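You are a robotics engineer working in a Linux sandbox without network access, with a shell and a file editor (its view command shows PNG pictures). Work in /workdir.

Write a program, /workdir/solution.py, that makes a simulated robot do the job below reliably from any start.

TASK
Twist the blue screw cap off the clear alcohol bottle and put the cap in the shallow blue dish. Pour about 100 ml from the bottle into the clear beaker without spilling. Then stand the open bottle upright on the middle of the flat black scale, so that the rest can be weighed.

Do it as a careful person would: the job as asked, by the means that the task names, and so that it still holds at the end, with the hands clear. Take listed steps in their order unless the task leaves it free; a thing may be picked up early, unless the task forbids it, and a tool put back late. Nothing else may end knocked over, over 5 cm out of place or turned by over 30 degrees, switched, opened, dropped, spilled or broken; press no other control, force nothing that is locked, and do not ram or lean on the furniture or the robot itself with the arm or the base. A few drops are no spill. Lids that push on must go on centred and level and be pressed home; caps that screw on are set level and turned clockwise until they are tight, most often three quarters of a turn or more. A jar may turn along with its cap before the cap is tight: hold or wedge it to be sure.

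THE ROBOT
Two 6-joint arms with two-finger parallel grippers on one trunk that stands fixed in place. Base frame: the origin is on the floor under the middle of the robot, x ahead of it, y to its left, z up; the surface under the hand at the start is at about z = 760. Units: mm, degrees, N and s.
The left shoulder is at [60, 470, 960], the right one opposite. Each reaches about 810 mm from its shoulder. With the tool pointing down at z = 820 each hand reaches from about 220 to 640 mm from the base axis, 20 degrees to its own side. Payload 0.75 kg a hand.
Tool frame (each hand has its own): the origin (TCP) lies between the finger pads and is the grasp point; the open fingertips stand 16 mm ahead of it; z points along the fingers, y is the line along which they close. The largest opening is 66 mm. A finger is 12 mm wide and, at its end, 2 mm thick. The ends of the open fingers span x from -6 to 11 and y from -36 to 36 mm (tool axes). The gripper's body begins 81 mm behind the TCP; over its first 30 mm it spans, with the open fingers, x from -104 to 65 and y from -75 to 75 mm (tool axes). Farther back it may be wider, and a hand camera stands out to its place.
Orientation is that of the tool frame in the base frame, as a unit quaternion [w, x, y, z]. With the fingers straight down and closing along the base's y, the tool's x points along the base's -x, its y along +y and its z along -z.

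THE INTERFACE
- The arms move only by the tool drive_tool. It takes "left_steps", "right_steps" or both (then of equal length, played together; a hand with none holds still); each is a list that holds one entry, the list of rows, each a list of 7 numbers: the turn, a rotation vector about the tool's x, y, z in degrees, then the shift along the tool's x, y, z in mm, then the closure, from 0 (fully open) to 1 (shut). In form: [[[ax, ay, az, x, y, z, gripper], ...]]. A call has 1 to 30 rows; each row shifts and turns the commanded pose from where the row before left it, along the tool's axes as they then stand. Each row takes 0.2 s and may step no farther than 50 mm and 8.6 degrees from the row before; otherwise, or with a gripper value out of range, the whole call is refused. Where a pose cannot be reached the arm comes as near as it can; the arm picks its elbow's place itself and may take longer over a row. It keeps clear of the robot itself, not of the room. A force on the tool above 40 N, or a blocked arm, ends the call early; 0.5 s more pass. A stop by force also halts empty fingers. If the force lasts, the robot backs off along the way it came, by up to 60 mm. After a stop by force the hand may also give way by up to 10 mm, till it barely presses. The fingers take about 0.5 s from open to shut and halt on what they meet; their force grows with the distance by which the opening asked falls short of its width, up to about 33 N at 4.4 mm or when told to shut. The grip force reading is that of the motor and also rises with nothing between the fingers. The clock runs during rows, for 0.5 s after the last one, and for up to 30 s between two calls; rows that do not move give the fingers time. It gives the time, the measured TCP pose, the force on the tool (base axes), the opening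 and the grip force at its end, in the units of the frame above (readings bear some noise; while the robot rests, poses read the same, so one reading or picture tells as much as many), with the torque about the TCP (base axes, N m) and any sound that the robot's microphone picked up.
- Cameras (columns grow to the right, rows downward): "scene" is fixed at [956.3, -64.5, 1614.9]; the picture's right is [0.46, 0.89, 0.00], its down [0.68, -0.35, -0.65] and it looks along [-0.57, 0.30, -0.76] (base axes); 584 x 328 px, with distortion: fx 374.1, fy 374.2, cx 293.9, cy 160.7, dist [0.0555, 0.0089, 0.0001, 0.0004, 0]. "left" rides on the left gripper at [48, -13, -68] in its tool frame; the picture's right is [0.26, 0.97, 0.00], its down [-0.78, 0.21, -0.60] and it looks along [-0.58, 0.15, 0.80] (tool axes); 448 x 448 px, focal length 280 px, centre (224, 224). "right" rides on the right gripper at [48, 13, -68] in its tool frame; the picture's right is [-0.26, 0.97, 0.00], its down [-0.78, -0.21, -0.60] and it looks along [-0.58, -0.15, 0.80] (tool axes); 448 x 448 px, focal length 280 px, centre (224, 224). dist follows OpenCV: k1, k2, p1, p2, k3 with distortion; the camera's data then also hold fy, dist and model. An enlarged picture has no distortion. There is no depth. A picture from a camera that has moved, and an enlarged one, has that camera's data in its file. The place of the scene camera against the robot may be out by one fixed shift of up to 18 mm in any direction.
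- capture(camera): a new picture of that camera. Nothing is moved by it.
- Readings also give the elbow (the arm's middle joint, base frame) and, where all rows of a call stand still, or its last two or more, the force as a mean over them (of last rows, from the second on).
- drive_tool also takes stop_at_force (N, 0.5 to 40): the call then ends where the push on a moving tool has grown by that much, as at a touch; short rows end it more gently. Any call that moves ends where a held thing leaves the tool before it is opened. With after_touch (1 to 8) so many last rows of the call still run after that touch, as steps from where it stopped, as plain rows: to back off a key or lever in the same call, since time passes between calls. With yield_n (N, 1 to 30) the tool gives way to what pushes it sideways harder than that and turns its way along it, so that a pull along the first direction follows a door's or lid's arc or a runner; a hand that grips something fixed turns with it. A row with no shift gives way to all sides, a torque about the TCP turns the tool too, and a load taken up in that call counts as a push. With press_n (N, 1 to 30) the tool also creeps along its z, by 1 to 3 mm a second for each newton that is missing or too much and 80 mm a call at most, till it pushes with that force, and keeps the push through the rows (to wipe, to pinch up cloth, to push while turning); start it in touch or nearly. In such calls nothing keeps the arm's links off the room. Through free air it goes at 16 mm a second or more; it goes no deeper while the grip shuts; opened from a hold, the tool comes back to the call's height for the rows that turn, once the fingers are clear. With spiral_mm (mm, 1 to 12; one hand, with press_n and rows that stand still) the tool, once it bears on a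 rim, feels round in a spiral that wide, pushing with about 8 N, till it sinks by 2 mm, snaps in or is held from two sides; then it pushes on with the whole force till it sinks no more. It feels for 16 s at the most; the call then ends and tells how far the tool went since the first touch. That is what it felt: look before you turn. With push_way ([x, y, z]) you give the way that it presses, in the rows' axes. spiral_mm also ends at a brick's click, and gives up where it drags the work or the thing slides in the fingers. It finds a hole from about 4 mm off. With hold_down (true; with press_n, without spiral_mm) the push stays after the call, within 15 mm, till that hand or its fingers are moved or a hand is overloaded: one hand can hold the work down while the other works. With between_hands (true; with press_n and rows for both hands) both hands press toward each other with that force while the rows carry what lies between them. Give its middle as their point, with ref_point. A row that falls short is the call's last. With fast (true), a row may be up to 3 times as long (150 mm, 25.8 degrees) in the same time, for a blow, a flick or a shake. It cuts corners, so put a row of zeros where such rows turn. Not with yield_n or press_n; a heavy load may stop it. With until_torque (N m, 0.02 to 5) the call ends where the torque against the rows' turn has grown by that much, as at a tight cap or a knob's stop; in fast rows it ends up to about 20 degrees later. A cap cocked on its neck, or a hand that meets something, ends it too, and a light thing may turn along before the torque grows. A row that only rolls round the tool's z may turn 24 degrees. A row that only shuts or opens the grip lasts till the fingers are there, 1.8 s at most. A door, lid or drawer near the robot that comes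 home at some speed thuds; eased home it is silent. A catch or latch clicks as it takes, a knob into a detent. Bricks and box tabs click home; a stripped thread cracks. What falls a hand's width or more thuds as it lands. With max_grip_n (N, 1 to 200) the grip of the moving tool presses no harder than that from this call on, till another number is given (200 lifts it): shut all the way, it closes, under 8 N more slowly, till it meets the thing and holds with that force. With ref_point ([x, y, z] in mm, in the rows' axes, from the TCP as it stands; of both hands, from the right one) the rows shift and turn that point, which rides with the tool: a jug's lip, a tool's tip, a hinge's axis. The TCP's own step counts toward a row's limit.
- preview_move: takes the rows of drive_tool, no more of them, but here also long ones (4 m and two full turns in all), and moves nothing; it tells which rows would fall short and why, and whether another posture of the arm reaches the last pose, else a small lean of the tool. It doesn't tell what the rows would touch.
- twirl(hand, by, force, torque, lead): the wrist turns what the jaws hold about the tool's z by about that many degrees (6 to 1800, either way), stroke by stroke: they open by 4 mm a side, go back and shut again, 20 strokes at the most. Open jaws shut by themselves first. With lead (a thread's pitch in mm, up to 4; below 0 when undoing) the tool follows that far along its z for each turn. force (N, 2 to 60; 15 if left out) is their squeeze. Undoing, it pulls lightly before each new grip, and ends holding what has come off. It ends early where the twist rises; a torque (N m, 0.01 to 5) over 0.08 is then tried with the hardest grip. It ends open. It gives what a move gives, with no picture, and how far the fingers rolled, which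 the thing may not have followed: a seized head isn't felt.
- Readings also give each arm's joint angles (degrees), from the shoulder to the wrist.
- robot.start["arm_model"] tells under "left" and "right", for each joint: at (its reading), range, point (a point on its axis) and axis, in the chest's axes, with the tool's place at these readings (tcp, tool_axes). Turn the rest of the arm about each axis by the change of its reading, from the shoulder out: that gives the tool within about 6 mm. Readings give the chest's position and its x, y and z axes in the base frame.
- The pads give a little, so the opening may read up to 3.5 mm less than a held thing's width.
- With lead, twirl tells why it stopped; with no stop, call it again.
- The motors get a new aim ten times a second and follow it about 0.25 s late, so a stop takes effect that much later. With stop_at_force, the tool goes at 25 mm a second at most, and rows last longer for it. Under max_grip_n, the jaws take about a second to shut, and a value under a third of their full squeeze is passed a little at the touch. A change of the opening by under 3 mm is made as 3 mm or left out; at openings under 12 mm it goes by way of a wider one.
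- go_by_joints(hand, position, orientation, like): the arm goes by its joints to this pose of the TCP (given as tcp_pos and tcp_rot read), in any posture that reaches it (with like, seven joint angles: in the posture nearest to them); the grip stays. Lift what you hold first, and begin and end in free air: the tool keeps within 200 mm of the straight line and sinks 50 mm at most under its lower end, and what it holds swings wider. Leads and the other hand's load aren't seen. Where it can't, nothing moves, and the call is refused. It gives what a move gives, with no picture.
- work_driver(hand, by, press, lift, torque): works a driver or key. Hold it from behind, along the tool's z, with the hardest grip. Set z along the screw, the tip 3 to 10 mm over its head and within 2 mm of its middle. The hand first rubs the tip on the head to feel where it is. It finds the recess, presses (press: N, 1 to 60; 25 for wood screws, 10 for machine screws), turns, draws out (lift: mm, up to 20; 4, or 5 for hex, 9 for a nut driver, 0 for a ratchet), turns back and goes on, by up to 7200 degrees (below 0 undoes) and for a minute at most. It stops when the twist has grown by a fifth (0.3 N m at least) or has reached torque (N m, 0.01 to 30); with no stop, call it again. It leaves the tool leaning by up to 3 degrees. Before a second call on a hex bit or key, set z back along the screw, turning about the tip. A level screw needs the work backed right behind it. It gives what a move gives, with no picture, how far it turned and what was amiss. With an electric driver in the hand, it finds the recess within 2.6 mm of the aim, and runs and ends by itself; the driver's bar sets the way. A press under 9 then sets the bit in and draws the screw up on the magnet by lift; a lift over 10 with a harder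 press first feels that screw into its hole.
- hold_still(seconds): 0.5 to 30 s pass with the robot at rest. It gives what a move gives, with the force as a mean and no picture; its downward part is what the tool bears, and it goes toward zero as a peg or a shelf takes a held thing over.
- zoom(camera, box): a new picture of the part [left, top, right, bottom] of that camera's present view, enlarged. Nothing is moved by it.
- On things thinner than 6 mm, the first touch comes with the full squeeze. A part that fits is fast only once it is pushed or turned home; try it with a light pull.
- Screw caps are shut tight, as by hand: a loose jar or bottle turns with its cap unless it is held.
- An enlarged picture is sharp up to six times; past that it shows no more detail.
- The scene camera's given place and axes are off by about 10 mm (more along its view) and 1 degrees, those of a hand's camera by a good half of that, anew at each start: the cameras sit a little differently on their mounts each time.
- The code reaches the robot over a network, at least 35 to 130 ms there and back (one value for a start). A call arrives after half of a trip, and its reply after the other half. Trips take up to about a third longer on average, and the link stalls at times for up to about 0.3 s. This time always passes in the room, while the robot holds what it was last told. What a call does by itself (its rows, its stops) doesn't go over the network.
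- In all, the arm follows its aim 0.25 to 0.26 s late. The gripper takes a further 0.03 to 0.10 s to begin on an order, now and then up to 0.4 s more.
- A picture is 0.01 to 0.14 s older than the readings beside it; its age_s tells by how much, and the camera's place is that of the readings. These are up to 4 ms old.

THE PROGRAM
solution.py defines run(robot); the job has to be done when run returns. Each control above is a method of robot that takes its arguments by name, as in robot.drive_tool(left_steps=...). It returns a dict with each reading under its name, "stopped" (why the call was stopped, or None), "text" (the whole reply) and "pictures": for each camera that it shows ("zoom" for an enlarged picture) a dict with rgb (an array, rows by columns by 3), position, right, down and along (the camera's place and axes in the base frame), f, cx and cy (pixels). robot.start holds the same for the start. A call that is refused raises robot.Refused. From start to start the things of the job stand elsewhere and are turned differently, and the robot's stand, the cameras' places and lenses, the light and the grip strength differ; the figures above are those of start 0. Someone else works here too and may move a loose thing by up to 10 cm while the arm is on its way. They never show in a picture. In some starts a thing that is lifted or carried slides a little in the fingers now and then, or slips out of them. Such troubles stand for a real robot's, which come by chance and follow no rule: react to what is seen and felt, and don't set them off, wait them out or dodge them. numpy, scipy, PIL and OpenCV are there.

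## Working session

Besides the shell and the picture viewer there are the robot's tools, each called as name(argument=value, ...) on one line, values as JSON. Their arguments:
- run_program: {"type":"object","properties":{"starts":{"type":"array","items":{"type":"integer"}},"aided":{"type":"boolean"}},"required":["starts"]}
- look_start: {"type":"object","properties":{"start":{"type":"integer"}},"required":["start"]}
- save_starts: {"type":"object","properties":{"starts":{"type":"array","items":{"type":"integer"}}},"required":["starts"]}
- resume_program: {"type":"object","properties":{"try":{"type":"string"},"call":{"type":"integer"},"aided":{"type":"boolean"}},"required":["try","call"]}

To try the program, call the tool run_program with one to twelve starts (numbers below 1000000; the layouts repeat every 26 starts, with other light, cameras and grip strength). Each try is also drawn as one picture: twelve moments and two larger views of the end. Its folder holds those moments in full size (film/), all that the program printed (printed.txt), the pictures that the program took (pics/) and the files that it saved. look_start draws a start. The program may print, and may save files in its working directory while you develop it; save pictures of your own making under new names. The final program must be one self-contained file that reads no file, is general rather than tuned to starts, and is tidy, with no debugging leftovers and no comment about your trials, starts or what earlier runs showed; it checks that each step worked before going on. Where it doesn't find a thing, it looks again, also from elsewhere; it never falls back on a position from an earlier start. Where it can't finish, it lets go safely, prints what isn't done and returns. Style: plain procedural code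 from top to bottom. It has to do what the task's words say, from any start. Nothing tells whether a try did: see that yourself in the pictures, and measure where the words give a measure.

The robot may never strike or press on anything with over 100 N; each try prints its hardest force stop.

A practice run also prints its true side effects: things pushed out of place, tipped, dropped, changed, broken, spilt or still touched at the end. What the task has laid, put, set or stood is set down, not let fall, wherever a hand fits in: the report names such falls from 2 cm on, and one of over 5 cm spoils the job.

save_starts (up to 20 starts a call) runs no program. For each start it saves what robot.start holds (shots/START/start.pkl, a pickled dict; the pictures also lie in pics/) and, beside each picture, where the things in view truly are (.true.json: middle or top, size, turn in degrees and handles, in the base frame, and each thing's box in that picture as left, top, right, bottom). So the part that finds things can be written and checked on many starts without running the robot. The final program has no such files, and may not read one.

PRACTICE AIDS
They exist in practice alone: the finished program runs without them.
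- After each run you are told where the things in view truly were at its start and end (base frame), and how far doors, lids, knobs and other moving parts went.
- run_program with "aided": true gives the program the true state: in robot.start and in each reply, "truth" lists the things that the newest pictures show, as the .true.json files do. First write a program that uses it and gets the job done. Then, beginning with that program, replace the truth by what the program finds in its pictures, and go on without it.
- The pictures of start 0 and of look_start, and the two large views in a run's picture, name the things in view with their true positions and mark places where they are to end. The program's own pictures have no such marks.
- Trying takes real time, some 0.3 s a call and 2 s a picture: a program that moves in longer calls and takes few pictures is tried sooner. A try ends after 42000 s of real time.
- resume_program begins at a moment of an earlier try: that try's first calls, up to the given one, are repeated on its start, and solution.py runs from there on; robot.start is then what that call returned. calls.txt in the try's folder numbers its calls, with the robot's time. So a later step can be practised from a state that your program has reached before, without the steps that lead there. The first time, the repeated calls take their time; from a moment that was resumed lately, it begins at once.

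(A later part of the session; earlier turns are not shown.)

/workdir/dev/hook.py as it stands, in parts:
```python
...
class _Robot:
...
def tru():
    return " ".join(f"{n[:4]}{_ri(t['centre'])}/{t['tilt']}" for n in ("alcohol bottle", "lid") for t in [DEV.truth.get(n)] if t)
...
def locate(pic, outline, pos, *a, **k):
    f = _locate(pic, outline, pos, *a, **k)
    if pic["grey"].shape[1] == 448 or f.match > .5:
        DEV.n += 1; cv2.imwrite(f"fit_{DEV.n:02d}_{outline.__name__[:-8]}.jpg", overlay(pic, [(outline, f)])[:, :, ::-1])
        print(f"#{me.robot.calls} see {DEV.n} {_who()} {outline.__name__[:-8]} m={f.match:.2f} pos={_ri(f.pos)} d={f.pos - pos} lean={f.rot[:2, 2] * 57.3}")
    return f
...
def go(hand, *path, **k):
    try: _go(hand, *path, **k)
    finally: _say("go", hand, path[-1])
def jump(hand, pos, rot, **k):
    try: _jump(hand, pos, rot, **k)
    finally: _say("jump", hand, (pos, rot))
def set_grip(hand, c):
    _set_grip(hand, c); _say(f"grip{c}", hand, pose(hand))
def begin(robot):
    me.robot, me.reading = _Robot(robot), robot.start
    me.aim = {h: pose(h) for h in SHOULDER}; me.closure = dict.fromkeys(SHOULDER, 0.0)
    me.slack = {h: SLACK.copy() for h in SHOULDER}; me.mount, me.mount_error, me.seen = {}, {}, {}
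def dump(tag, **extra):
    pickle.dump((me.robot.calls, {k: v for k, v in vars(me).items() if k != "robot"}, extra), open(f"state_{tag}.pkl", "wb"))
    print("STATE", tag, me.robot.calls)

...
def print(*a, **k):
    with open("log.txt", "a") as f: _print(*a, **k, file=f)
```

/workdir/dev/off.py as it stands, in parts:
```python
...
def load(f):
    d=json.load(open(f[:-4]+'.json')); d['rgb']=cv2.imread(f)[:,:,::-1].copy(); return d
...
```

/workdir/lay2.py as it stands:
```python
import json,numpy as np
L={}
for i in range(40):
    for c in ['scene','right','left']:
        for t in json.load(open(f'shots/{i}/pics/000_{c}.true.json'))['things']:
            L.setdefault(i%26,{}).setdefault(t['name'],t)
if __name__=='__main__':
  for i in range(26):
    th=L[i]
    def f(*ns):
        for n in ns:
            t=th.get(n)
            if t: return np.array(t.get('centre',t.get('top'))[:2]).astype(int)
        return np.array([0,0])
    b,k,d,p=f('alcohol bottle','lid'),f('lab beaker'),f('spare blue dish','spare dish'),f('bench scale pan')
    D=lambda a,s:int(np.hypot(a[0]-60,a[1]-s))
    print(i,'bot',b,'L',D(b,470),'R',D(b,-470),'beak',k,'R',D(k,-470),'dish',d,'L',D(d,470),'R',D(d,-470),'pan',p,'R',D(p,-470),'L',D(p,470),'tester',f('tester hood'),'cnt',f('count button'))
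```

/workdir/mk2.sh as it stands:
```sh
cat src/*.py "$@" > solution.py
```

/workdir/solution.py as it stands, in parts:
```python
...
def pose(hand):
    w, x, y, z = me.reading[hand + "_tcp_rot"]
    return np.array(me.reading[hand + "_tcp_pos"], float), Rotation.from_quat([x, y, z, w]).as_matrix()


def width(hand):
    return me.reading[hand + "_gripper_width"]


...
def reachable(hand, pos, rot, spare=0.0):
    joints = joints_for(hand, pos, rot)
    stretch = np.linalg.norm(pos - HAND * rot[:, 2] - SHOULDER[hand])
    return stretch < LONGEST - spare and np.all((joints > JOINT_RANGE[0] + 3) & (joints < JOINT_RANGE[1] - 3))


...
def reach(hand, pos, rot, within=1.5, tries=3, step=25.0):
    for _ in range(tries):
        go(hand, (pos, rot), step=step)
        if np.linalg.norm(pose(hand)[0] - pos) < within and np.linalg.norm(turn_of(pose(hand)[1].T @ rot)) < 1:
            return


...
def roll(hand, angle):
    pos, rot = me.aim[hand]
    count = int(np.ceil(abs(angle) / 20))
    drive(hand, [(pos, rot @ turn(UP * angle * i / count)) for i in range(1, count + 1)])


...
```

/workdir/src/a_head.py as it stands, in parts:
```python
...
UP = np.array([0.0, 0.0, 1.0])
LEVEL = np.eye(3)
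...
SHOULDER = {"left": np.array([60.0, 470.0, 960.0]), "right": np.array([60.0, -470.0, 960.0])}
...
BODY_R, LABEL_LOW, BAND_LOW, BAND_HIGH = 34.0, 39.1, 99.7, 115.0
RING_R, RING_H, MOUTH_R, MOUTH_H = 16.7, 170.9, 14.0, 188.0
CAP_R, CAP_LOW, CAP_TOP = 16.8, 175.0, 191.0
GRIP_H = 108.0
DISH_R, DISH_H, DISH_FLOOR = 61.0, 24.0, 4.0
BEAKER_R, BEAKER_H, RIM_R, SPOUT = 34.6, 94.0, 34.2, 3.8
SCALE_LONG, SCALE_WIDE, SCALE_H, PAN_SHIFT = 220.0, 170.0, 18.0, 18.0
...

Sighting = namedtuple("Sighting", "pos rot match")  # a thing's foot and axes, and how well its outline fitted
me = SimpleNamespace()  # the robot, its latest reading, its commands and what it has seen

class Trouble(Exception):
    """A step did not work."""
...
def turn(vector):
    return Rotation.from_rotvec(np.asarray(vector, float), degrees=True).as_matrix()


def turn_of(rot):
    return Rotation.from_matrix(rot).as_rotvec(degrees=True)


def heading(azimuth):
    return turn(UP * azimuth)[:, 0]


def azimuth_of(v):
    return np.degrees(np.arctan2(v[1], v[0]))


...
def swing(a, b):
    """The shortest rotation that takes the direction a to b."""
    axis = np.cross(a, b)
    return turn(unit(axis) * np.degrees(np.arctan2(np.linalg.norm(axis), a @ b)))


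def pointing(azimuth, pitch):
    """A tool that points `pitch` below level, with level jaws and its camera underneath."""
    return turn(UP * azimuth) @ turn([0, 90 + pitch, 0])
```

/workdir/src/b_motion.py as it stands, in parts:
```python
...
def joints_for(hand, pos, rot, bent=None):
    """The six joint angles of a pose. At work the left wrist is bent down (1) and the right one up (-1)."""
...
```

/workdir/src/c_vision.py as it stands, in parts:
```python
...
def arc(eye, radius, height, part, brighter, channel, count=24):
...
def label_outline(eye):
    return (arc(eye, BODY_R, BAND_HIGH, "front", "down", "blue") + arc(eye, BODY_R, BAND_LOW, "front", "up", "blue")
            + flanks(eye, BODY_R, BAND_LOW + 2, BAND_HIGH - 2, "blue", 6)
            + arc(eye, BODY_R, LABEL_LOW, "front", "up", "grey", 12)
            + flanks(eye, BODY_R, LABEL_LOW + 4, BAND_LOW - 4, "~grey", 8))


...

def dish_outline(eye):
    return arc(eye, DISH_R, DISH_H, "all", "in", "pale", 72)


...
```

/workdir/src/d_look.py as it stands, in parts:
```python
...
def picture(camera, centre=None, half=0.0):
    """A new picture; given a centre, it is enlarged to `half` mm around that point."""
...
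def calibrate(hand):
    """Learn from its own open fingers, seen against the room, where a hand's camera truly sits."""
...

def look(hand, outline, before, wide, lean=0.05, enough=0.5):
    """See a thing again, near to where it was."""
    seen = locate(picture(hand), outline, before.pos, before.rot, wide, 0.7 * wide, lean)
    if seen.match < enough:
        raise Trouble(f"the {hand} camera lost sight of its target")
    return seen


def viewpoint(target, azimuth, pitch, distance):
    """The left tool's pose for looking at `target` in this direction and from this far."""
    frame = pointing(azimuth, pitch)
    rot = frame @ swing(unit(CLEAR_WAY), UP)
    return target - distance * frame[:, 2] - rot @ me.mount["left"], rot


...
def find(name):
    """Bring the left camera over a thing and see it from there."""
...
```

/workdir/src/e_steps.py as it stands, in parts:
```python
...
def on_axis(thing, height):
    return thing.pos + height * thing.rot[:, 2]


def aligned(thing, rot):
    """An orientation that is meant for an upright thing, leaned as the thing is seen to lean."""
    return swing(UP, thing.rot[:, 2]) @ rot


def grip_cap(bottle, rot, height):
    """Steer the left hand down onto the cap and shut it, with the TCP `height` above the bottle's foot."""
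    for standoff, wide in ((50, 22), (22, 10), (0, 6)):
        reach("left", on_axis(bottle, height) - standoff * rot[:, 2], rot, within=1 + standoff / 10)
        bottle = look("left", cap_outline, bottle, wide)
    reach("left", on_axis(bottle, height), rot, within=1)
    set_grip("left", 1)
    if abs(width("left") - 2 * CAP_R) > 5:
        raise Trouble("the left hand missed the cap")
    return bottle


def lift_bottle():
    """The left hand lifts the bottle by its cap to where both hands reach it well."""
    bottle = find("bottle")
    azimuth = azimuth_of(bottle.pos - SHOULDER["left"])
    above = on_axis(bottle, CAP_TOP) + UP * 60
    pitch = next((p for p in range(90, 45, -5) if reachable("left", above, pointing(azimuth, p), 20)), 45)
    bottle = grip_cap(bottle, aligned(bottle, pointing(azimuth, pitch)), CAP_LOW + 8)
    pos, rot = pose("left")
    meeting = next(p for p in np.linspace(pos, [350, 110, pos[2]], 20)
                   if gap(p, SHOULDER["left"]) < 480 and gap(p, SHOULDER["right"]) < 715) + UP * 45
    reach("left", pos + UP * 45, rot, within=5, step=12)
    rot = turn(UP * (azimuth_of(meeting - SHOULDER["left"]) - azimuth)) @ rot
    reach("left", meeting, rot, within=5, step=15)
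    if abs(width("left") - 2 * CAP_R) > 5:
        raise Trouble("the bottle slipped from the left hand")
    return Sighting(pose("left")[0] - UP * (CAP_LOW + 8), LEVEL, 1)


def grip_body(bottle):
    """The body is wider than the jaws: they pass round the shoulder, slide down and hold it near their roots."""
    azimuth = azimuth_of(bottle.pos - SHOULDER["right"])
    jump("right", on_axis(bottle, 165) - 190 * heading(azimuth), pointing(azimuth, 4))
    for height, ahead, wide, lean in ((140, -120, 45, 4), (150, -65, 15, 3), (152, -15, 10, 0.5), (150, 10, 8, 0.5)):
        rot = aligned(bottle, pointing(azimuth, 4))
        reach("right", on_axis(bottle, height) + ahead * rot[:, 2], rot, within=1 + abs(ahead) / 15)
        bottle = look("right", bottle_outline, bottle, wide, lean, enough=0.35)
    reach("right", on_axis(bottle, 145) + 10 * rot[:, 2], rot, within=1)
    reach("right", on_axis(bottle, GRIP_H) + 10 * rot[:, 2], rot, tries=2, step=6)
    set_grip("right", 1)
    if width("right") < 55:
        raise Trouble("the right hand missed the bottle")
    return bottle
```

View /tmp/m.png

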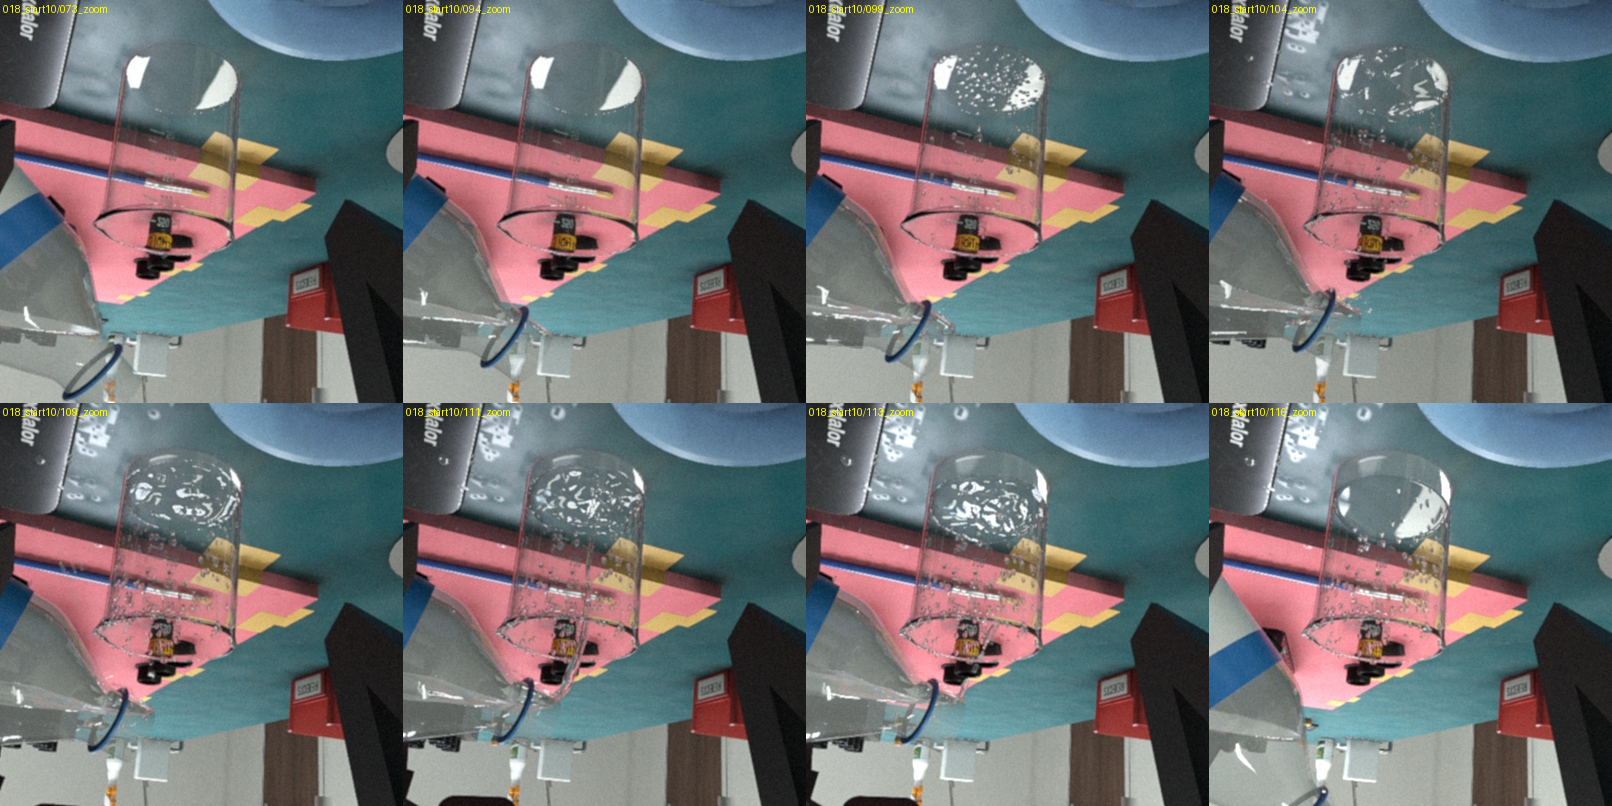

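```bash
cd /workdir; python3 - <<'EOF'
s=open('/workdir/src/c_vision.py').read()
s=s.replace('''def dish_outline(eye):''','''def open_outline(eye):
    return arc(eye, RING_R, RING_H, "all", "in", "blue", 36) + label_outline(eye)


def dish_outline(eye):''')
open('/workdir/src/c_vision.py','w').write(s)
s=open('/workdir/src/d_look.py').read()
s=s.replace('''def look(hand, outline, before, wide, lean=0.05, enough=0.5):
    """See a thing again, near to where it was."""
    seen = locate(picture(hand), outline, before.pos, before.rot, wide, 0.7 * wide, lean)
    if seen.match < enough:
        raise Trouble(f"the {hand} camera lost sight of its target")
    return seen
''','''def look(pic, outline, before, wide, lean=0.05, enough=0.5):
    """See a thing again, near to where it was."""
    seen = locate(pic, outline, before.pos, before.rot, wide, 0.7 * wide, lean)
    if seen.match < enough:
        raise Trouble("a camera lost sight of its target")
    return seen
''')
open('/workdir/src/d_look.py','w').write(s)
s=open('/workdir/src/e_steps.py').read()
s=s.replace('look("left", cap_outline','look(picture("left"), cap_outline')
i=s.index("def grip_body(")
s=s[:i]+'''def grip_body(bottle):
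    """The body is wider than the jaws: they pass round the shoulder, slide down and hold it behind their tips."""
    azimuth = azimuth_of(bottle.pos - SHOULDER["right"])
    jump("right", on_axis(bottle, 165) - 190 * heading(azimuth), pointing(azimuth, 15))
    for height, ahead, pitch, wide, lean in ((130, -120, 15, 45, 4), (145, -65, 10, 15, 3),
                                             (152, -15, 4, 10, 0.5), (150, GRIP_DEPTH, 4, 8, 0.5)):
        rot = aligned(bottle, pointing(azimuth, pitch))
        reach("right", on_axis(bottle, height) + ahead * rot[:, 2], rot, within=1 + abs(ahead) / 15)
        bottle = look(picture("right"), bottle_outline, bottle, wide, lean, enough=0.35)
    reach("right", on_axis(bottle, 145) + GRIP_DEPTH * rot[:, 2], rot, within=1)
    reach("right", on_axis(bottle, GRIP_H) + GRIP_DEPTH * rot[:, 2], rot, within=3, tries=2, step=6)
    set_grip("right", 1)
    if width("right") < 55:
        raise Trouble("the right hand missed the bottle")
    me.held = pose("right")[1].T @ aligned(bottle, turn(UP * azimuth))
    me.shift = held_point() - (pose("left")[0] - UP * (LIFT_H - GRIP_H))
    set_grip("left", 0)


def held_point():
    pos, rot = pose("right")
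    return pos - GRIP_DEPTH * rot[:, 2]


def held_bottle():
    """Where the left camera is to expect the bottle in the right hand."""
    rot = pose("right")[1] @ me.held
    return Sighting(held_point() - me.shift - GRIP_H * rot[:, 2], rot, 1)


def see_held_bottle(outline, wide):
    """Measure the held bottle with the left camera, which takes up both arms' errors and any sliding in the jaws."""
    before = held_bottle()
    bottle = look(picture("left", on_axis(before, 115), 90 + wide), outline, before, wide, 3, enough=0.35)
    me.held = pose("right")[1].T @ swing(before.rot[:, 2], bottle.rot[:, 2]) @ before.rot
    me.shift = held_point() - on_axis(bottle, GRIP_H)
    return held_bottle()


def holding(foot, axes):
    """The right tool's pose that brings the bottle to this pose."""
    rot = axes @ me.held.T
    return foot + GRIP_H * axes[:, 2] + me.shift + GRIP_DEPTH * rot[:, 2], rot


def upright_at(foot, ground=LEVEL):
    return holding(foot, swing(UP, ground[:, 2]) @ turn(UP * azimuth_of(foot - SHOULDER["right"])))


def pan_of(scale):
    return scale.pos + scale.rot @ [PAN_SHIFT, 0, SCALE_H]


# ---------------------------------------------------------------- the cap

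def unscrew():
    pos, rot = pose("left")
    azimuth = azimuth_of(pos - SHOULDER["left"])
    go("left", (pos - 50 * rot[:, 2], rot), viewpoint(on_axis(held_bottle(), 150), azimuth, 58, 210))
    bottle = see_held_bottle(bottle_outline, 25)
    grip_cap(bottle, aligned(bottle, pointing(azimuth, 90)), TWIST_H)
    for _ in range(3):
        for back, on in ((160, -320), (320, -160)):
            set_grip("left", 0.25)
            roll("left", back)
            set_grip("left", 1)
            roll("left", on)
        pos, rot = pose("left")
        apart = pos[2] - held_point()[2]
        go("left", (pos - 20 * rot[:, 2], rot), step=5, learn=False)
        if abs(width("left") - 2 * CAP_R) > 5:
            raise Trouble("the left hand lost the cap")
        if pose("left")[0][2] - held_point()[2] > apart + 9:
            return reach("left", pos - 45 * rot[:, 2], rot, within=6)
        go("left", (pos, rot), step=5, learn=False)
    raise Trouble("the cap does not come loose")


def wait_over_scale():
    reach("right", *upright_at(pan_of(me.seen["scale"]) + UP * 40), within=6, step=15)


def over_dish(dish):
    """Where the left tool lets go of the cap: just over the floor, on the near side, as steeply as it reaches."""
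    azimuth = azimuth_of(dish.pos - SHOULDER["left"])
    for pitch, inset in [(p, 0) for p in range(70, 30, -5)] + [(35, i) for i in range(5, 40, 5)]:
        rot = aligned(dish, pointing(azimuth, pitch))
        lowest = (TWIST_H - CAP_LOW) * np.sin(np.radians(pitch)) + CAP_R * np.cos(np.radians(pitch))
        pos = on_axis(dish, DISH_FLOOR + lowest + 2 + inset / 4) - 15 * heading(0) - inset * heading(azimuth)
        if reachable("left", pos, rot):
            return pos, rot
    raise Trouble("the dish is out of the left hand's reach")


def place_cap():
    dish = find("dish")
    for standoff, wide in ((150, 25), (70, 12), (25, 8)):
        pos, rot = over_dish(dish)
        reach("left", pos - standoff * rot[:, 2], rot, within=standoff / 8)
        dish = look(picture("left"), dish_outline, dish, wide, 2)
    pos, rot = over_dish(dish)
    reach("left", pos, rot, within=2.5, tries=2, step=8)
    set_grip("left", 0.25)
    go("left", (pos - 60 * rot[:, 2] + UP * 10, rot), (pos - 180 * rot[:, 2] + UP * 90, rot))
    set_grip("left", 0)


# ---------------------------------------------------------------- pouring

def tilted(beaker, tilt, back=0.0):
    """The right tool's pose for the bottle tilted over the beaker, its lip as low as its foot and the rim allow."""
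    ground = swing(UP, beaker.rot[:, 2]) @ turn(UP * POUR_WAY)
    axes = ground @ turn([0, tilt, 0])
    lip_over_foot = MOUTH_H * np.cos(np.radians(tilt)) + (BODY_R - MOUTH_R) * np.sin(np.radians(tilt))
    lip = beaker.pos + ground @ [-14 - back, 0, max(BEAKER_H + 22, lip_over_foot + 36) + 0.35 * back]
    return holding(lip - axes @ [MOUTH_R, 0, MOUTH_H], axes @ turn(UP * 55))


def watch(beaker):
    """Put the left camera where it sees the beaker and the pouring bottle from the side."""
    target = on_axis(beaker, BEAKER_H) - 50 * heading(POUR_WAY)
    for more in range(12):
        pos, rot = viewpoint(target, -72 + 2 * more, 27, 235 + 9 * more)
        if reachable("left", pos, rot):
            return go("left", (pos, rot))
    raise Trouble("the left hand can't get near enough to watch the beaker")


def begin_pour():
    beaker = find("beaker")
    watch(beaker)
    beaker = look(picture("left", on_axis(beaker, 55), 80), rim_outline, beaker, 20, 2, enough=0.45)
    go("right", tilted(beaker, 22, 100), tilted(beaker, 45, 55), step=15, degrees=4)
    see_held_bottle(open_outline, 40)
    for tilt in (45, 50):
        go("right", tilted(beaker, tilt), step=10, degrees=3)
        see_held_bottle(open_outline, 12)
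    return beaker


def end_pour(beaker):
    go("right", tilted(beaker, 45), tilted(beaker, 40, 45), tilted(beaker, 20, 95), step=15, degrees=4)
    wait_over_scale()


# ---------------------------------------------------------------- the scale

def stand_on_scale():
    pos, rot = pose("left")
    go("left", (pos + UP * 90, rot))
    scale = find("scale")
    for height, wide in ((40, 30), (15, 12), (6, 8)):
        see_held_bottle(open_outline, wide)
        reach("right", *upright_at(pan_of(scale) + height * scale.rot[:, 2], scale.rot), within=2, tries=2, step=12)
    see_held_bottle(open_outline, 8)
    for depth in range(0, 25, 4):
        pos, rot = upright_at(pan_of(scale) - depth * scale.rot[:, 2], scale.rot)
        go("right", (pos, rot), step=4, learn=False)
        if pose("right")[0][2] > pos[2] + 6:
            break
    set_grip("right", 0)
    pos, rot = pose("right")
    up = scale.rot[:, 2]
    go("right", (pos + 60 * up, rot), step=8, learn=False)
    go("right", (pos + 65 * up - 90 * rot[:, 2], rot), (pos + 170 * up - 130 * rot[:, 2], rot))
'''
s=s.replace("CAP_LOW + 8)","LIFT_H)").replace("UP * (LIFT_H)","UP * LIFT_H")
open('/workdir/src/e_steps.py','w').write(s)
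s=open('/workdir/src/a_head.py').read()
s=s.replace("GRIP_H = 108.0\n","").replace("\nSighting =","""
# The way the job is done
LIFT_H, TWIST_H = 183.0, 194.5  # the left TCP on the bottle's axis, to lift the bottle and to turn only its cap
GRIP_H, GRIP_DEPTH = 108.0, 10.0  # the right hand holds the bottle at this height, this far behind its TCP
POUR_WAY = -10.0  # the azimuth in which the bottle is tipped

Sighting =""")
open('/workdir/src/a_head.py','w').write(s)
EOF
cat > dev/f3.py <<'EOF'
def run(robot):
    begin(robot)
    try:
        calibrate("right"); calibrate("left")
        for n in ("scale", "beaker", "dish"): find(n)
        grip_body(lift_bottle()); dump("held")
        unscrew(); wait_over_scale(); dump("open")
        place_cap(); dump("cap")
        beaker = begin_pour(); dump("pour", beaker=beaker)
        data = []
        def shot(tilt):
            pic = picture("left", on_axis(beaker, 50), 70); data.append((tilt, me.reading["time"], {k: pic[k] for k in ("rgb", "position", "right", "down", "along", "f", "cx", "cy")}))
        shot(50)
        for tilt in (55, 60, 63, 66, 69, 72, 74, 76, 78, 80, 82):
            go("right", tilted(beaker, tilt), step=5, degrees=1.5); shot(tilt)
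            if tilt in (60, 69, 76): see_held_bottle(open_outline, 8)
            me.reading = me.robot.hold_still(seconds=0.5); shot(tilt)
        go("right", tilted(beaker, 55), step=15, degrees=6); shot(55)
        me.reading = me.robot.hold_still(seconds=1.5); shot(55)
        pickle.dump((beaker._asdict(), data), open("pour.pkl", "wb"))
        end_pour(beaker); dump("poured")
        stand_on_scale()
        picture("left", me.seen["scale"].pos + [-85, 0, 18], 60)
        picture("scene", me.seen["scale"].pos + [50, 0, 50], 200)
    except Trouble as t: print("TROUBLE", t)
EOF
sed -i 's/pickle.dump((me.robot.calls, {k: v for k, v in vars(me).items() if k != "robot"}, extra)/pickle.dump((me.robot.calls, {k: (v if k != "seen" else {n: tuple(s) for n, s in v.items()}) for k, v in vars(me).items() if k != "robot"}, {k: tuple(v) for k, v in extra.items()})/' dev/hook.py
sh mk2.sh dev/hook.py dev/f3.py; python3 -c "import solution"; python3 -m pyflakes solution.py 2>&1 | head
```

```text
python3.13: No module named pyflakes
```

run_program(starts=[9], aided=true)

```text
start 9: the program ran to its end; ended at 95 s after 123 calls; force stops 1, the hardest at 40 N; side effects: bottle is still touched; bottle/cap is still touched; picture: runs/024_start9/film.png
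truly, at the start (base frame, mm): alcohol bottle middle [535.0, 191.0, 854.0], turned -16.0 degrees; spare dish top [604.0, 20.0, 764.0], turned -90.0 degrees; lab beaker middle [584.0, -118.0, 807.0], turned -90.0 degrees; bench scale pan top [427.0, -70.0, 778.0], turned -90.0 degrees; lid middle [535.0, 190.0, 944.0], turned -16.0 degrees; count button middle [253.0, 148.0, 810.0], slid to -0.0 (shut 0.0, open 6.0); zero button middle [253.0, 108.0, 808.0], slid to -0.0 (shut 0.0, open 4.0); test button middle [430.0, 285.0, 828.0], slid to -0.0 (shut 0.0, open 4.0); bench scale tare button middle [323.0, -125.0, 779.0], slid to -0.0 (shut 0.0, open 2.0); bench scale middle [409.0, -70.0, 769.0], turned -90.0 degrees; tester hood middle [536.0, 340.0, 862.0], turned to -0.0 degrees (shut 0.0, open 100.0); tester power switch middle [430.0, 400.0, 825.0], turned to 0.0 degrees (shut 0.0, open 24.0); lens cleaning brush middle [500.0, -225.0, 776.0], turned 2.0 degrees; alcohol pump middle [704.0, 80.0, 918.0], slid to -0.0 (shut 0.0, open 13.0); greased lens barrel middle [442.0, -420.0, 872.0], turned -136.0 degrees; spare blue dish middle [604.0, 20.0, 772.0], turned -90.0 degrees
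truly, at the end (base frame, mm): alcohol bottle middle [402.0, 98.0, 855.0], turned -31.0 degrees; spare dish top [604.0, 20.0, 764.0], turned -90.0 degrees; lab beaker middle [584.0, -118.0, 807.0], turned -90.0 degrees; bench scale pan top [427.0, -70.0, 778.0], turned -90.0 degrees; lid middle [403.0, 129.0, 1023.0], turned 89.0 degrees; zero button middle [253.0, 108.0, 808.0], slid to -0.0 (shut 0.0, open 4.0); count button middle [253.0, 148.0, 810.0], slid to -0.0 (shut 0.0, open 6.0); test button middle [430.0, 285.0, 828.0], slid to -0.0 (shut 0.0, open 4.0); bench scale middle [409.0, -70.0, 769.0], turned -90.0 degrees; spare blue dish middle [604.0, 20.0, 772.0], turned -90.0 degrees; tester hood middle [536.0, 340.0, 862.0], turned to -0.0 degrees (shut 0.0, open 100.0); alcohol pump middle [704.0, 80.0, 918.0], slid to -0.0 (shut 0.0, open 13.0); alcohol dispenser middle [730.0, 80.0, 823.0], turned -90.0 degrees; grease pump middle [701.0, -80.0, 938.0], slid to -0.0 (shut 0.0, open 13.0); lens cleaning brush middle [500.0, -225.0, 776.0], turned 2.0 degrees; grease dispenser middle [730.0, -80.0, 833.0], turned -90.0 degrees
truly, parts that move: count button slides from 0 (shut) to 6 (open) mm: -0 at the start, -0 to -0 on the way, -0 at the end; zero button slides from 0 (shut) to 4 (open) mm: -0 at the start, -0 to -0 on the way, -0 at the end; test button slides from 0 (shut) to 4 (open) mm: -0 at the start, -0 to -0 on the way, -0 at the end; bench scale tare button slides from 0 (shut) to 2 (open) mm: -0 at the start, -0 to -0 on the way, -0 at the end; tester hood turns from 0 (shut) to 100 (open) degrees: -0 at the start, -0 to -0 on the way, -0 at the end; tester power switch turns from 0 (shut) to 24 (open) degrees: 0 at the start, 0 to 0 on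 the way, 0 at the end; alcohol pump slides from 0 (shut) to 13 (open) mm: -0 at the start, -0 to -0 on the way, -0 at the end; grease pump slides from 0 (shut) to 13 (open) mm: -0 at the start, -0 to -0 on the way, -0 at the end
```

```bash
cd /workdir; d=$(ls -d runs/* | tail -1); cat $d/log.txt | sed -n '5,14p;/STATE held/,$p' | cut -c1-150 | sed 's/ go go / go /; s/alco//'
```

```text
#6 see 3 find scale m=0.65 pos=[390 -55 774] d=[ 20.  -55.3  13.8] lean=[-0.1  3.6]
#14 see 4 find scale m=0.67 pos=[392 -57 779] d=[ 21.8 142.6  19.3] lean=[-1.4  6.8]
#17 jump jump t=16 l [ 300   73 1051] miss=[ 1  3 -7] 1.0 F=[-8 13 -6] w=66.0 [535 191 854]/1 lid[535 190 944]/1
#19 see 5 find scale m=0.95 pos=[404 -75 764] d=[20.5  7.4  3.9] lean=[1.7 1.6]
#21 see 6 find rim m=0.53 pos=[296  13 781] d=[-73.7  12.6  20.8] lean=[ 1.5 -8.9]
#27 see 7 find rim m=0.75 pos=[603 267 889] d=[ 33.1  67.1 129.3] lean=[-0.9 -1.8]
#29 see 8 find rim m=0.60 pos=[ 343 -334  746] d=[ -26.6 -133.9  -13.8] lean=[ 1.2 -0.7]
#31 see 9 find rim m=0.86 pos=[ 562 -132  764] d=[-7.9 67.8  3.6] lean=[0.3 3.1]
#32 jump jump t=21 l [ 443   12 1059] miss=[-1  0 -9] 1.3 F=[-18  19 -11] w=66.0 [535 191 854]/1 lid[535 190 944]/1
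#34 see 10 find rim m=0.94 pos=[ 585 -131  760] d=[23.1  6.1  0.4] lean=[-0.5  3.2]
STATE held 98
#99 go t=65 l [ 362  177 1078] miss=[ 0  3 10] 1.7 F=[ 10 -10   7] w=66.0 [401 131 891]/1 lid[401 130 980]/1
#101 see 22 see_held_bottle bottle m=0.65 pos=[398 124 802] d=[-3.6  0.6  6.3] lean=[0.4 1.1]
#102 go t=67 l [ 398  128 1049] miss=[-1 -1  2] 0.5 F=[-13  13  -9] w=66.0 [401 131 890]/1 lid[401 130 980]/1
#103 see 23 grip_cap cap m=0.97 pos=[399 124 800] d=[ 0.5 -0.1 -2.1] lean=[0.4 1.1]
#104 go t=68 l [ 400  127 1010] miss=[ 0 -1 -6] 0.6 F=[ 3 -3  6] w=66.0 [401 131 890]/1 lid[401 130 979]/1
#105 go t=69 l [ 400  128 1016] miss=[ 0  0 -1] 0.7 F=[ 0 -1 -7] w=66.0 [401 131 890]/1 lid[401 130 979]/1
#106 see 24 grip_cap cap m=0.96 pos=[399 124 799] d=[ 0.5  0.3 -1.1] lean=[0.4 1.1]
#107 go t=70 l [400 128 995] miss=[0 0 2] 0.5 F=[ 12 -12   4] w=66.0 [401 131 889]/1 lid[401 130 979]/1
#108 go t=71 l [400 128 992] miss=[ 0  0 -1] 0.3 F=[ 14 -13   4] w=66.0 [401 131 889]/1 lid[401 130 979]/1
#109 go t=72 l [401 126 995] miss=[ 0 -1  2] 0.7 F=[-2  1 -7] w=66.0 [401 131 889]/1 lid[401 130 978]/1
#110 see 25 grip_cap cap m=0.93 pos=[399 124 798] d=[ 0.3  0.3 -1.2] lean=[0.4 1.1]
#111 go t=73 l [401 128 993] miss=[0 0 1] 0.4 F=[ 2 -3 -4] w=66.0 [401 131 889]/1 lid[401 130 978]/1
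#112 grip1 set_grip t=74 l [401 128 993] miss=[0 0 0] 0.0 F=[ 11 -11   3] w=32.5 [401 131 888]/1 lid[400 130 978]/1
#113 grip0.25 set_grip t=75 l [401 128 993] miss=[0 0 0] 0.0 F=[ 11 -11   4] w=49.5 [401 131 888]/1 lid[400 130 978]/1
#115 grip1 set_grip t=79 l [401 129 992] miss=[0 0 0] 0.0 F=[ 9 -8  0] w=32.2 [401 131 887]/1 lid[400 129 977]/1
#117 grip0.25 set_grip t=84 l [401 129 994] miss=[0 0 0] 0.0 F=[ 4 -4 -1] w=49.2 [402 129 885]/1 lid[402 131 977]/1
#119 grip1 set_grip t=89 l [401 130 994] miss=[0 0 0] 0.0 F=[2 0 0] w=32.2 [402 130 884]/0 lid[401 130 977]/0
#121 go t=93 l [ 401  130 1010] miss=[ 0  0 -3] 0.5 F=[ 1  0 -8] w=32.2 [403 129 884]/0 lid[403 128 994]/2
#122 go t=94 l [ 401  130 1038] miss=[-1  0  0] 0.2 F=[-14  13  -7] w=32.2 [403 129 884]/0 lid[ 404  129 1022]/2
   TEXT ['stops so far: 1, the hardest at 40 N', 'stopped in row 4 (right hand): the force on the tool passed its limit at 40 N (the readings are from
#123 go t=95 r [413 108 862] miss=[-25 169 -56] 11.7 F=[ -9 -17   5] w=60.5 [401  98 855]/2 lid[ 403  129 1023]/2
TROUBLE the right arm did not get through (stopped in row 4 (right hand): the force on the tool passed its limit at 40 N (the readings are from after 
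```

```bash
cd /workdir; d=runs/024_start9; grep -n "" $d/log.txt | sed -n '/jump.* r \[3/,/STATE held/p' | cut -c1-150| sed 's/ go go / go /; s/alco//'; python3 - <<'EOF'
exec(open('/workdir/dev/off.py').read())
import pickle
n,st,_=pickle.load(open('runs/024_start9/state_held.pkl','rb'))
np.set_printoptions(precision=2)
print(st['slack'], st['shift']); r=st['reading']
print(r['right_tcp_pos'],r['right_joint angles'], joints_for('right',*st['aim']['right']), st['aim']['right'][0])
EOF
tail -3 $d/log.txt | cut -c1-600; tail -4 $d/calls.txt
```

```text
38:#82 jump jump t=49 r [305 -38 963] miss=[ 0 -3 -5] 1.1 F=[-3 -7  5] w=66.0 [398 133 898]/1 lid[398 131 988]/1
39:#83 go t=50 r [341  29 961] miss=[-1  0 -4] 0.6 F=[ -5 -12   3] w=66.0 [398 133 899]/1 lid[398 131 988]/1
40:#84 see 18 grip_body bottle m=0.45 pos=[407 125 794] d=[ 8.7 -5.5 -9.9] lean=[-2.1  2.4]
41:#85 go t=52 r [372  76 952] miss=[1 0 1] 0.3 F=[ -7 -11   5] w=66.0 [398 133 899]/1 lid[398 131 988]/1
42:#86 see 19 grip_body bottle m=0.64 pos=[407 128 795] d=[-0.6  3.3  1.6] lean=[-1.5  1.8]
43:#87 go t=53 r [392 118 947] miss=[-3 -1 -2] 0.6 F=[ -8 -12   5] w=66.0 [398 133 899]/1 lid[397 131 989]/1
44:#88 go t=54 r [395 121 950] miss=[0 2 1] 0.5 F=[ -8 -15   4] w=66.0 [398 133 899]/1 lid[397 131 989]/1
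45:#89 go t=55 r [396 119 943] miss=[ 0 -1 -5] 0.6 F=[ 8 14 -9] w=66.0 [398 133 899]/1 lid[397 131 989]/1
46:#90 see 20 grip_body bottle m=0.70 pos=[408 129 797] d=[1.3 0.8 1.8] lean=[-1.4  1.9]
47:#91 go t=56 r [409 142 945] miss=[ 0 -1 -1] 0.4 F=[ -8 -17   4] w=66.0 [398 133 900]/1 lid[397 131 989]/1
48:#92 see 21 grip_body bottle m=0.55 pos=[409 129 799] d=[ 0.6 -0.1  1.7] lean=[-1.5  1.9]
49:#93 go t=57 r [407 144 943] miss=[-2  2  0] 0.3 F=[ -9 -15   6] w=66.0 [398 134 900]/1 lid[397 131 989]/1
50:#94 go t=58 r [408 144 944] miss=[-1  2  1] 0.4 F=[-2 -3 -8] w=66.0 [398 134 900]/1 lid[397 131 989]/2
51:#95 go t=59 r [410 142 941] miss=[ 0  0 -2] 0.2 F=[10 17 -8] w=66.0 [398 134 900]/1 lid[397 131 990]/2
52:#96 go t=61 r [410 142 908] miss=[0 1 3] 0.5 F=[ -9 -13   7] w=66.0 [398 134 900]/2 lid[397 131 990]/2
53:#97 grip1 set_grip t=62 r [410 143 908] miss=[0 0 0] 0.0 F=[ -9 -13   4] w=60.5 [399 133 901]/2 lid[397 131 990]/2
54:#98 grip0 set_grip t=63 l [398 131 993] miss=[0 0 0] 0.0 F=[ 7 -7 -2] w=66.0 [401 131 891]/1 lid[401 130 981]/1
55:STATE held 98
{'left': array([[ 0.26,  3.3 ,  1.24, -0.05,  0.7 ,  0.05],
       [-0.14,  0.19, -0.23,  0.03, -0.3 , -0.14]]), 'right': array([[ 0.25,  2.88,  0.78, -0.15,  0.22,  0.01],
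       [-0.03,  0.24,  0.08,  0.06, -0.15,  0.4 ]])} [ 7.86  3.19 -4.91]
[412.5, 140.5, 898.1] [59.9, 50.8, 0.0, 77.4, -0.9, -32.6, -1.5] [ 59.76  49.84  76.6   -1.13 -33.1   -1.29] [414.88 143.02 918.1 ]
   TEXT ['stops so far: 1, the hardest at 40 N', 'stopped in row 4 (right hand): the force on the tool passed its limit at 40 N (the readings are from after the stop); the commanded pose is now the measured one'] stopped in row 4 (right hand): the force on the tool passed its limit at 40 N (the readings are from after the stop); the commanded pose is now the measured one
#123 go go t=95 r [413 108 862] miss=[-25 169 -56] 11.7 F=[ -9 -17   5] w=60.5 alco[401  98 855]/2 lid[ 403  129 1023]/2
TROUBLE the right arm did not get through (stopped in row 4 (right hand): the force on the tool passed its limit at 40 N (the readings are from after the stop); the commanded pose is now the measured one)
120 91.0 s drive_tool
121 92.6 s drive_tool
122 93.7 s drive_tool
123 95.0 s drive_tool
```

```bash
cd /workdir; cat >> dev/hook.py <<'EOF'
def restore(robot, blob):
    import base64
    n, st, extra = pickle.loads(base64.b64decode(blob))
    me.robot = _Robot(robot); me.robot.calls = n
    for k, v in st.items(): setattr(me, k, v)
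    me.seen = {k: Sighting(*v) for k, v in me.seen.items()}; me.reading = robot.start
    return {k: Sighting(*v) for k, v in extra.items()}
EOF
cat > blob.py <<'EOF'
import sys,base64,pickle
n,st,extra=pickle.load(open(sys.argv[1],'rb')); st['reading']=None
print('BLOB =',repr(base64.b64encode(pickle.dumps((n,st,extra)))))
print('resume at call',n,file=sys.stderr)
EOF
python3 blob.py runs/024_start9/state_held.pkl > /tmp/blob.py
cat > dev/f4.py <<'EOF'
def run(robot):
    restore(robot, BLOB)
    h = "right"; print(pose(h)[0], me.reading["right_joint angles"], joints_for(h, *me.aim[h]), me.reading["right_force"])
    global drive
    def drive(hand, aims, **o):
        for pos, rot in aims[:6]:
            lp, lr = me.aim[hand]; me.aim[hand] = (pos, rot)
            row = np.r_[turn_of(lr.T @ rot), lr.T @ (pos - lp), me.closure[hand]]
            me.reading = me.robot.drive_tool(right_steps=[[row.tolist()]])
            print(row, pos, pose(h)[0], joints_for(h, *pose(h)) - joints_for(h, pos, rot), me.reading["right_force"])
    go("right", upright_at(pan_of(me.seen["scale"]) + UP * 40), step=15)
EOF
sh mk2.sh dev/hook.py /tmp/blob.py dev/f4.py; python3 -c "import solution"
```

```text
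resume at call 98
```

resume_program(try="runs/024_start9", call=122, aided=true)

```text
start 9: the program ran to its end; ended at 99 s after 6 calls; force stops 1, the hardest at 40 N; side effects: bottle is still touched; bottle/cap is still touched; picture: runs/025_start9/film.png
truly, at the start (base frame, mm): alcohol bottle middle [535.0, 191.0, 854.0], turned -16.0 degrees; spare dish top [604.0, 20.0, 764.0], turned -90.0 degrees; lab beaker middle [584.0, -118.0, 807.0], turned -90.0 degrees; bench scale pan top [427.0, -70.0, 778.0], turned -90.0 degrees; lid middle [535.0, 190.0, 944.0], turned -16.0 degrees; count button middle [253.0, 148.0, 810.0], slid to -0.0 (shut 0.0, open 6.0); zero button middle [253.0, 108.0, 808.0], slid to -0.0 (shut 0.0, open 4.0); test button middle [430.0, 285.0, 828.0], slid to -0.0 (shut 0.0, open 4.0); bench scale tare button middle [323.0, -125.0, 779.0], slid to -0.0 (shut 0.0, open 2.0); bench scale middle [409.0, -70.0, 769.0], turned -90.0 degrees; tester hood middle [536.0, 340.0, 862.0], turned to -0.0 degrees (shut 0.0, open 100.0); tester power switch middle [430.0, 400.0, 825.0], turned to 0.0 degrees (shut 0.0, open 24.0); lens cleaning brush middle [500.0, -225.0, 776.0], turned 2.0 degrees; alcohol pump middle [704.0, 80.0, 918.0], slid to -0.0 (shut 0.0, open 13.0); greased lens barrel middle [442.0, -420.0, 872.0], turned -136.0 degrees; spare blue dish middle [604.0, 20.0, 772.0], turned -90.0 degrees
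truly, at the end (base frame, mm): alcohol bottle middle [399.0, 53.0, 857.0], turned -33.0 degrees; spare dish top [604.0, 20.0, 764.0], turned -90.0 degrees; lab beaker middle [584.0, -118.0, 807.0], turned -90.0 degrees; bench scale pan top [427.0, -70.0, 778.0], turned -90.0 degrees; lid middle [403.0, 129.0, 1023.0], turned 89.0 degrees; bench scale middle [409.0, -70.0, 769.0], turned -90.0 degrees; zero button middle [253.0, 108.0, 808.0], slid to -0.0 (shut 0.0, open 4.0); count button middle [253.0, 148.0, 810.0], slid to -0.0 (shut 0.0, open 6.0); spare blue dish middle [604.0, 20.0, 772.0], turned -90.0 degrees; test button middle [430.0, 285.0, 828.0], slid to -0.0 (shut 0.0, open 4.0); alcohol pump middle [704.0, 80.0, 918.0], slid to -0.0 (shut 0.0, open 13.0); tester hood middle [536.0, 340.0, 862.0], turned to -0.0 degrees (shut 0.0, open 100.0); lens cleaning brush middle [500.0, -225.0, 776.0], turned 2.0 degrees; alcohol dispenser middle [730.0, 80.0, 823.0], turned -90.0 degrees; grease pump middle [701.0, -80.0, 938.0], slid to -0.0 (shut 0.0, open 13.0); tester power switch middle [430.0, 400.0, 825.0], turned to 0.0 degrees (shut 0.0, open 24.0)
truly, parts that move: count button slides from 0 (shut) to 6 (open) mm: -0 at the start, -0 to -0 on the way, -0 at the end; zero button slides from 0 (shut) to 4 (open) mm: -0 at the start, -0 to -0 on the way, -0 at the end; test button slides from 0 (shut) to 4 (open) mm: -0 at the start, -0 to -0 on the way, -0 at the end; bench scale tare button slides from 0 (shut) to 2 (open) mm: -0 at the start, -0 to -0 on the way, -0 at the end; tester hood turns from 0 (shut) to 100 (open) degrees: -0 at the start, -0 to -0 on the way, -0 at the end; tester power switch turns from 0 (shut) to 24 (open) degrees: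 0 at the start, 0 to 0 on the way, 0 at the end; alcohol pump slides from 0 (shut) to 13 (open) mm: -0 at the start, -0 to -0 on the way, -0 at the end; grease pump slides from 0 (shut) to 13 (open) mm: -0 at the start, -0 to -0 on the way, -0 at the end
```

```bash
cd /workdir; d=$(ls -d runs/* | tail -1); cat $d/log.txt | cut -c1-200
```

```text
[413.8 138.3 890.6] [59.7, 51.5, 0.0, 77.5, -0.6, -32.9, -1.5] [ 59.8  49.8  76.6  -1.1 -33.1  -1.3] [-1.4, -3.8, 0.3]
[  1.4  -0.7   0.4  -9.9 -13.3 -14.2   1. ] [419.4 124.8 929.3] [413.3 120.3 864.6] [ 0.3  4.9  0.3  0.1  1.  -0.1] [13.3, 24.1, -21.3]
   TEXT ['stops so far: 1, the hardest at 40 N', 'stopped in row 1 (right hand): the force on the tool passed its limit at 40 N (the readings are from after the stop); the commanded pose is now the me
[  0.9  -0.2   0.3  -1.   -8.9 -11.7   1. ] [421.  110.3 931.1] [412.7 110.8 861.5] [ 0.6  5.7 -0.9 -0.3  2.1 -0.1] [-9.1, -16.2, 4.1]
   TEXT ['stops so far: 1, the hardest at 40 N'] None
[  0.9  -0.2   0.1  -1.   -9.  -11.6   1. ] [422.5  95.7 932.9] [408.7 103.7 861.2] [ 1.3  6.8 -1.9 -0.4  1.4  0. ] [7.4, 17.3, -0.3]
   TEXT ['stops so far: 1, the hardest at 40 N'] None
[  0.9  -0.2   0.1  -1.1  -9.2 -11.4   1. ] [424.1  81.2 934.7] [404.9  92.3 862.8] [ 1.9  6.7 -1.7 -0.2  1.8  1. ] [4.7, 17.7, 0.1]
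   TEXT ['stops so far: 1, the hardest at 40 N'] None
[  0.8  -0.2  -0.2  -1.2  -9.2 -11.3   1. ] [425.5  66.8 936.5] [406.9  78.2 863.2] [ 1.9  7.  -1.7  0.   1.7  1.4] [4.8, 14.5, -1.1]
   TEXT ['stops so far: 1, the hardest at 40 N'] None
[  0.9  -0.1   0.2  -1.1  -9.7 -11.2   1. ] [427.2  52.1 938.3] [410.7  61.9 862.9] [ 1.6  7.1 -1.6 -0.5  2.1  1.3] [6.9, 15.1, -2.5]
#104 go go t=99 r [411  62 863] miss=[-26 126 -61] 10.5 F=[ 7 15 -2] w=60.5 alco[399  54 857]/17 lid[ 403  129 1023]/2
```

```bash
cd /workdir; cat > dev/f4.py <<'EOF'
def run(robot):
    restore(robot, BLOB)
    h = "right"
    def say(): print(me.reading["time"], pose(h)[0], joints_for(h, *pose(h)) - joints_for(h, *me.aim[h]), me.reading["right_force"], me.reading["right_torque"], width(h), tru())
    me.reading = me.robot.hold_still(seconds=2); say()
    for d in [(0, 0, 5)] * 6 + [(0, -3, 0)] * 6:
        try: drive(h, [(me.aim[h][0] + d, me.aim[h][1])])
        except Trouble: pass
        say()
EOF
sh mk2.sh dev/hook.py /tmp/blob.py dev/f4.py; python3 -c "import solution"
```

```text
(no output)
```

resume_program(try="runs/024_start9", call=122, aided=true)

```text
start 9: the program ran to its end; ended at 106 s after 13 calls; force stops 1, the hardest at 40 N; side effects: bottle is still touched; bottle/cap is still touched; picture: runs/026_start9/film.png
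truly, at the start (base frame, mm): alcohol bottle middle [535.0, 191.0, 854.0], turned -16.0 degrees; spare dish top [604.0, 20.0, 764.0], turned -90.0 degrees; lab beaker middle [584.0, -118.0, 807.0], turned -90.0 degrees; bench scale pan top [427.0, -70.0, 778.0], turned -90.0 degrees; lid middle [535.0, 190.0, 944.0], turned -16.0 degrees; count button middle [253.0, 148.0, 810.0], slid to -0.0 (shut 0.0, open 6.0); zero button middle [253.0, 108.0, 808.0], slid to -0.0 (shut 0.0, open 4.0); test button middle [430.0, 285.0, 828.0], slid to -0.0 (shut 0.0, open 4.0); bench scale tare button middle [323.0, -125.0, 779.0], slid to -0.0 (shut 0.0, open 2.0); bench scale middle [409.0, -70.0, 769.0], turned -90.0 degrees; tester hood middle [536.0, 340.0, 862.0], turned to -0.0 degrees (shut 0.0, open 100.0); tester power switch middle [430.0, 400.0, 825.0], turned to 0.0 degrees (shut 0.0, open 24.0); lens cleaning brush middle [500.0, -225.0, 776.0], turned 2.0 degrees; alcohol pump middle [704.0, 80.0, 918.0], slid to -0.0 (shut 0.0, open 13.0); greased lens barrel middle [442.0, -420.0, 872.0], turned -136.0 degrees; spare blue dish middle [604.0, 20.0, 772.0], turned -90.0 degrees
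truly, at the end (base frame, mm): alcohol bottle middle [396.0, 113.0, 855.0], turned -29.0 degrees; spare dish top [604.0, 20.0, 764.0], turned -90.0 degrees; lab beaker middle [584.0, -118.0, 807.0], turned -90.0 degrees; bench scale pan top [427.0, -70.0, 778.0], turned -90.0 degrees; lid middle [404.0, 128.0, 1023.0], turned 89.0 degrees; zero button middle [253.0, 108.0, 808.0], slid to -0.0 (shut 0.0, open 4.0); count button middle [253.0, 148.0, 810.0], slid to -0.0 (shut 0.0, open 6.0); test button middle [430.0, 285.0, 828.0], slid to -0.0 (shut 0.0, open 4.0); bench scale middle [409.0, -70.0, 769.0], turned -90.0 degrees; spare blue dish middle [604.0, 20.0, 772.0], turned -90.0 degrees; tester hood middle [536.0, 340.0, 862.0], turned to -0.0 degrees (shut 0.0, open 100.0); alcohol pump middle [704.0, 80.0, 918.0], slid to -0.0 (shut 0.0, open 13.0); alcohol dispenser middle [730.0, 80.0, 823.0], turned -90.0 degrees; grease pump middle [701.0, -80.0, 938.0], slid to -0.0 (shut 0.0, open 13.0); lens cleaning brush middle [500.0, -225.0, 776.0], turned 2.0 degrees; grease dispenser middle [730.0, -80.0, 833.0], turned -90.0 degrees
truly, parts that move: count button slides from 0 (shut) to 6 (open) mm: -0 at the start, -0 to -0 on the way, -0 at the end; zero button slides from 0 (shut) to 4 (open) mm: -0 at the start, -0 to -0 on the way, -0 at the end; test button slides from 0 (shut) to 4 (open) mm: -0 at the start, -0 to -0 on the way, -0 at the end; bench scale tare button slides from 0 (shut) to 2 (open) mm: -0 at the start, -0 to -0 on the way, -0 at the end; tester hood turns from 0 (shut) to 100 (open) degrees: -0 at the start, -0 to -0 on the way, -0 at the end; tester power switch turns from 0 (shut) to 24 (open) degrees: 0 at the start, 0 to 0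 on the way, 0 at the end; alcohol pump slides from 0 (shut) to 13 (open) mm: -0 at the start, -0 to -0 on the way, -0 at the end; grease pump slides from 0 (shut) to 13 (open) mm: -0 at the start, -0 to -0 on the way, -0 at the end
```

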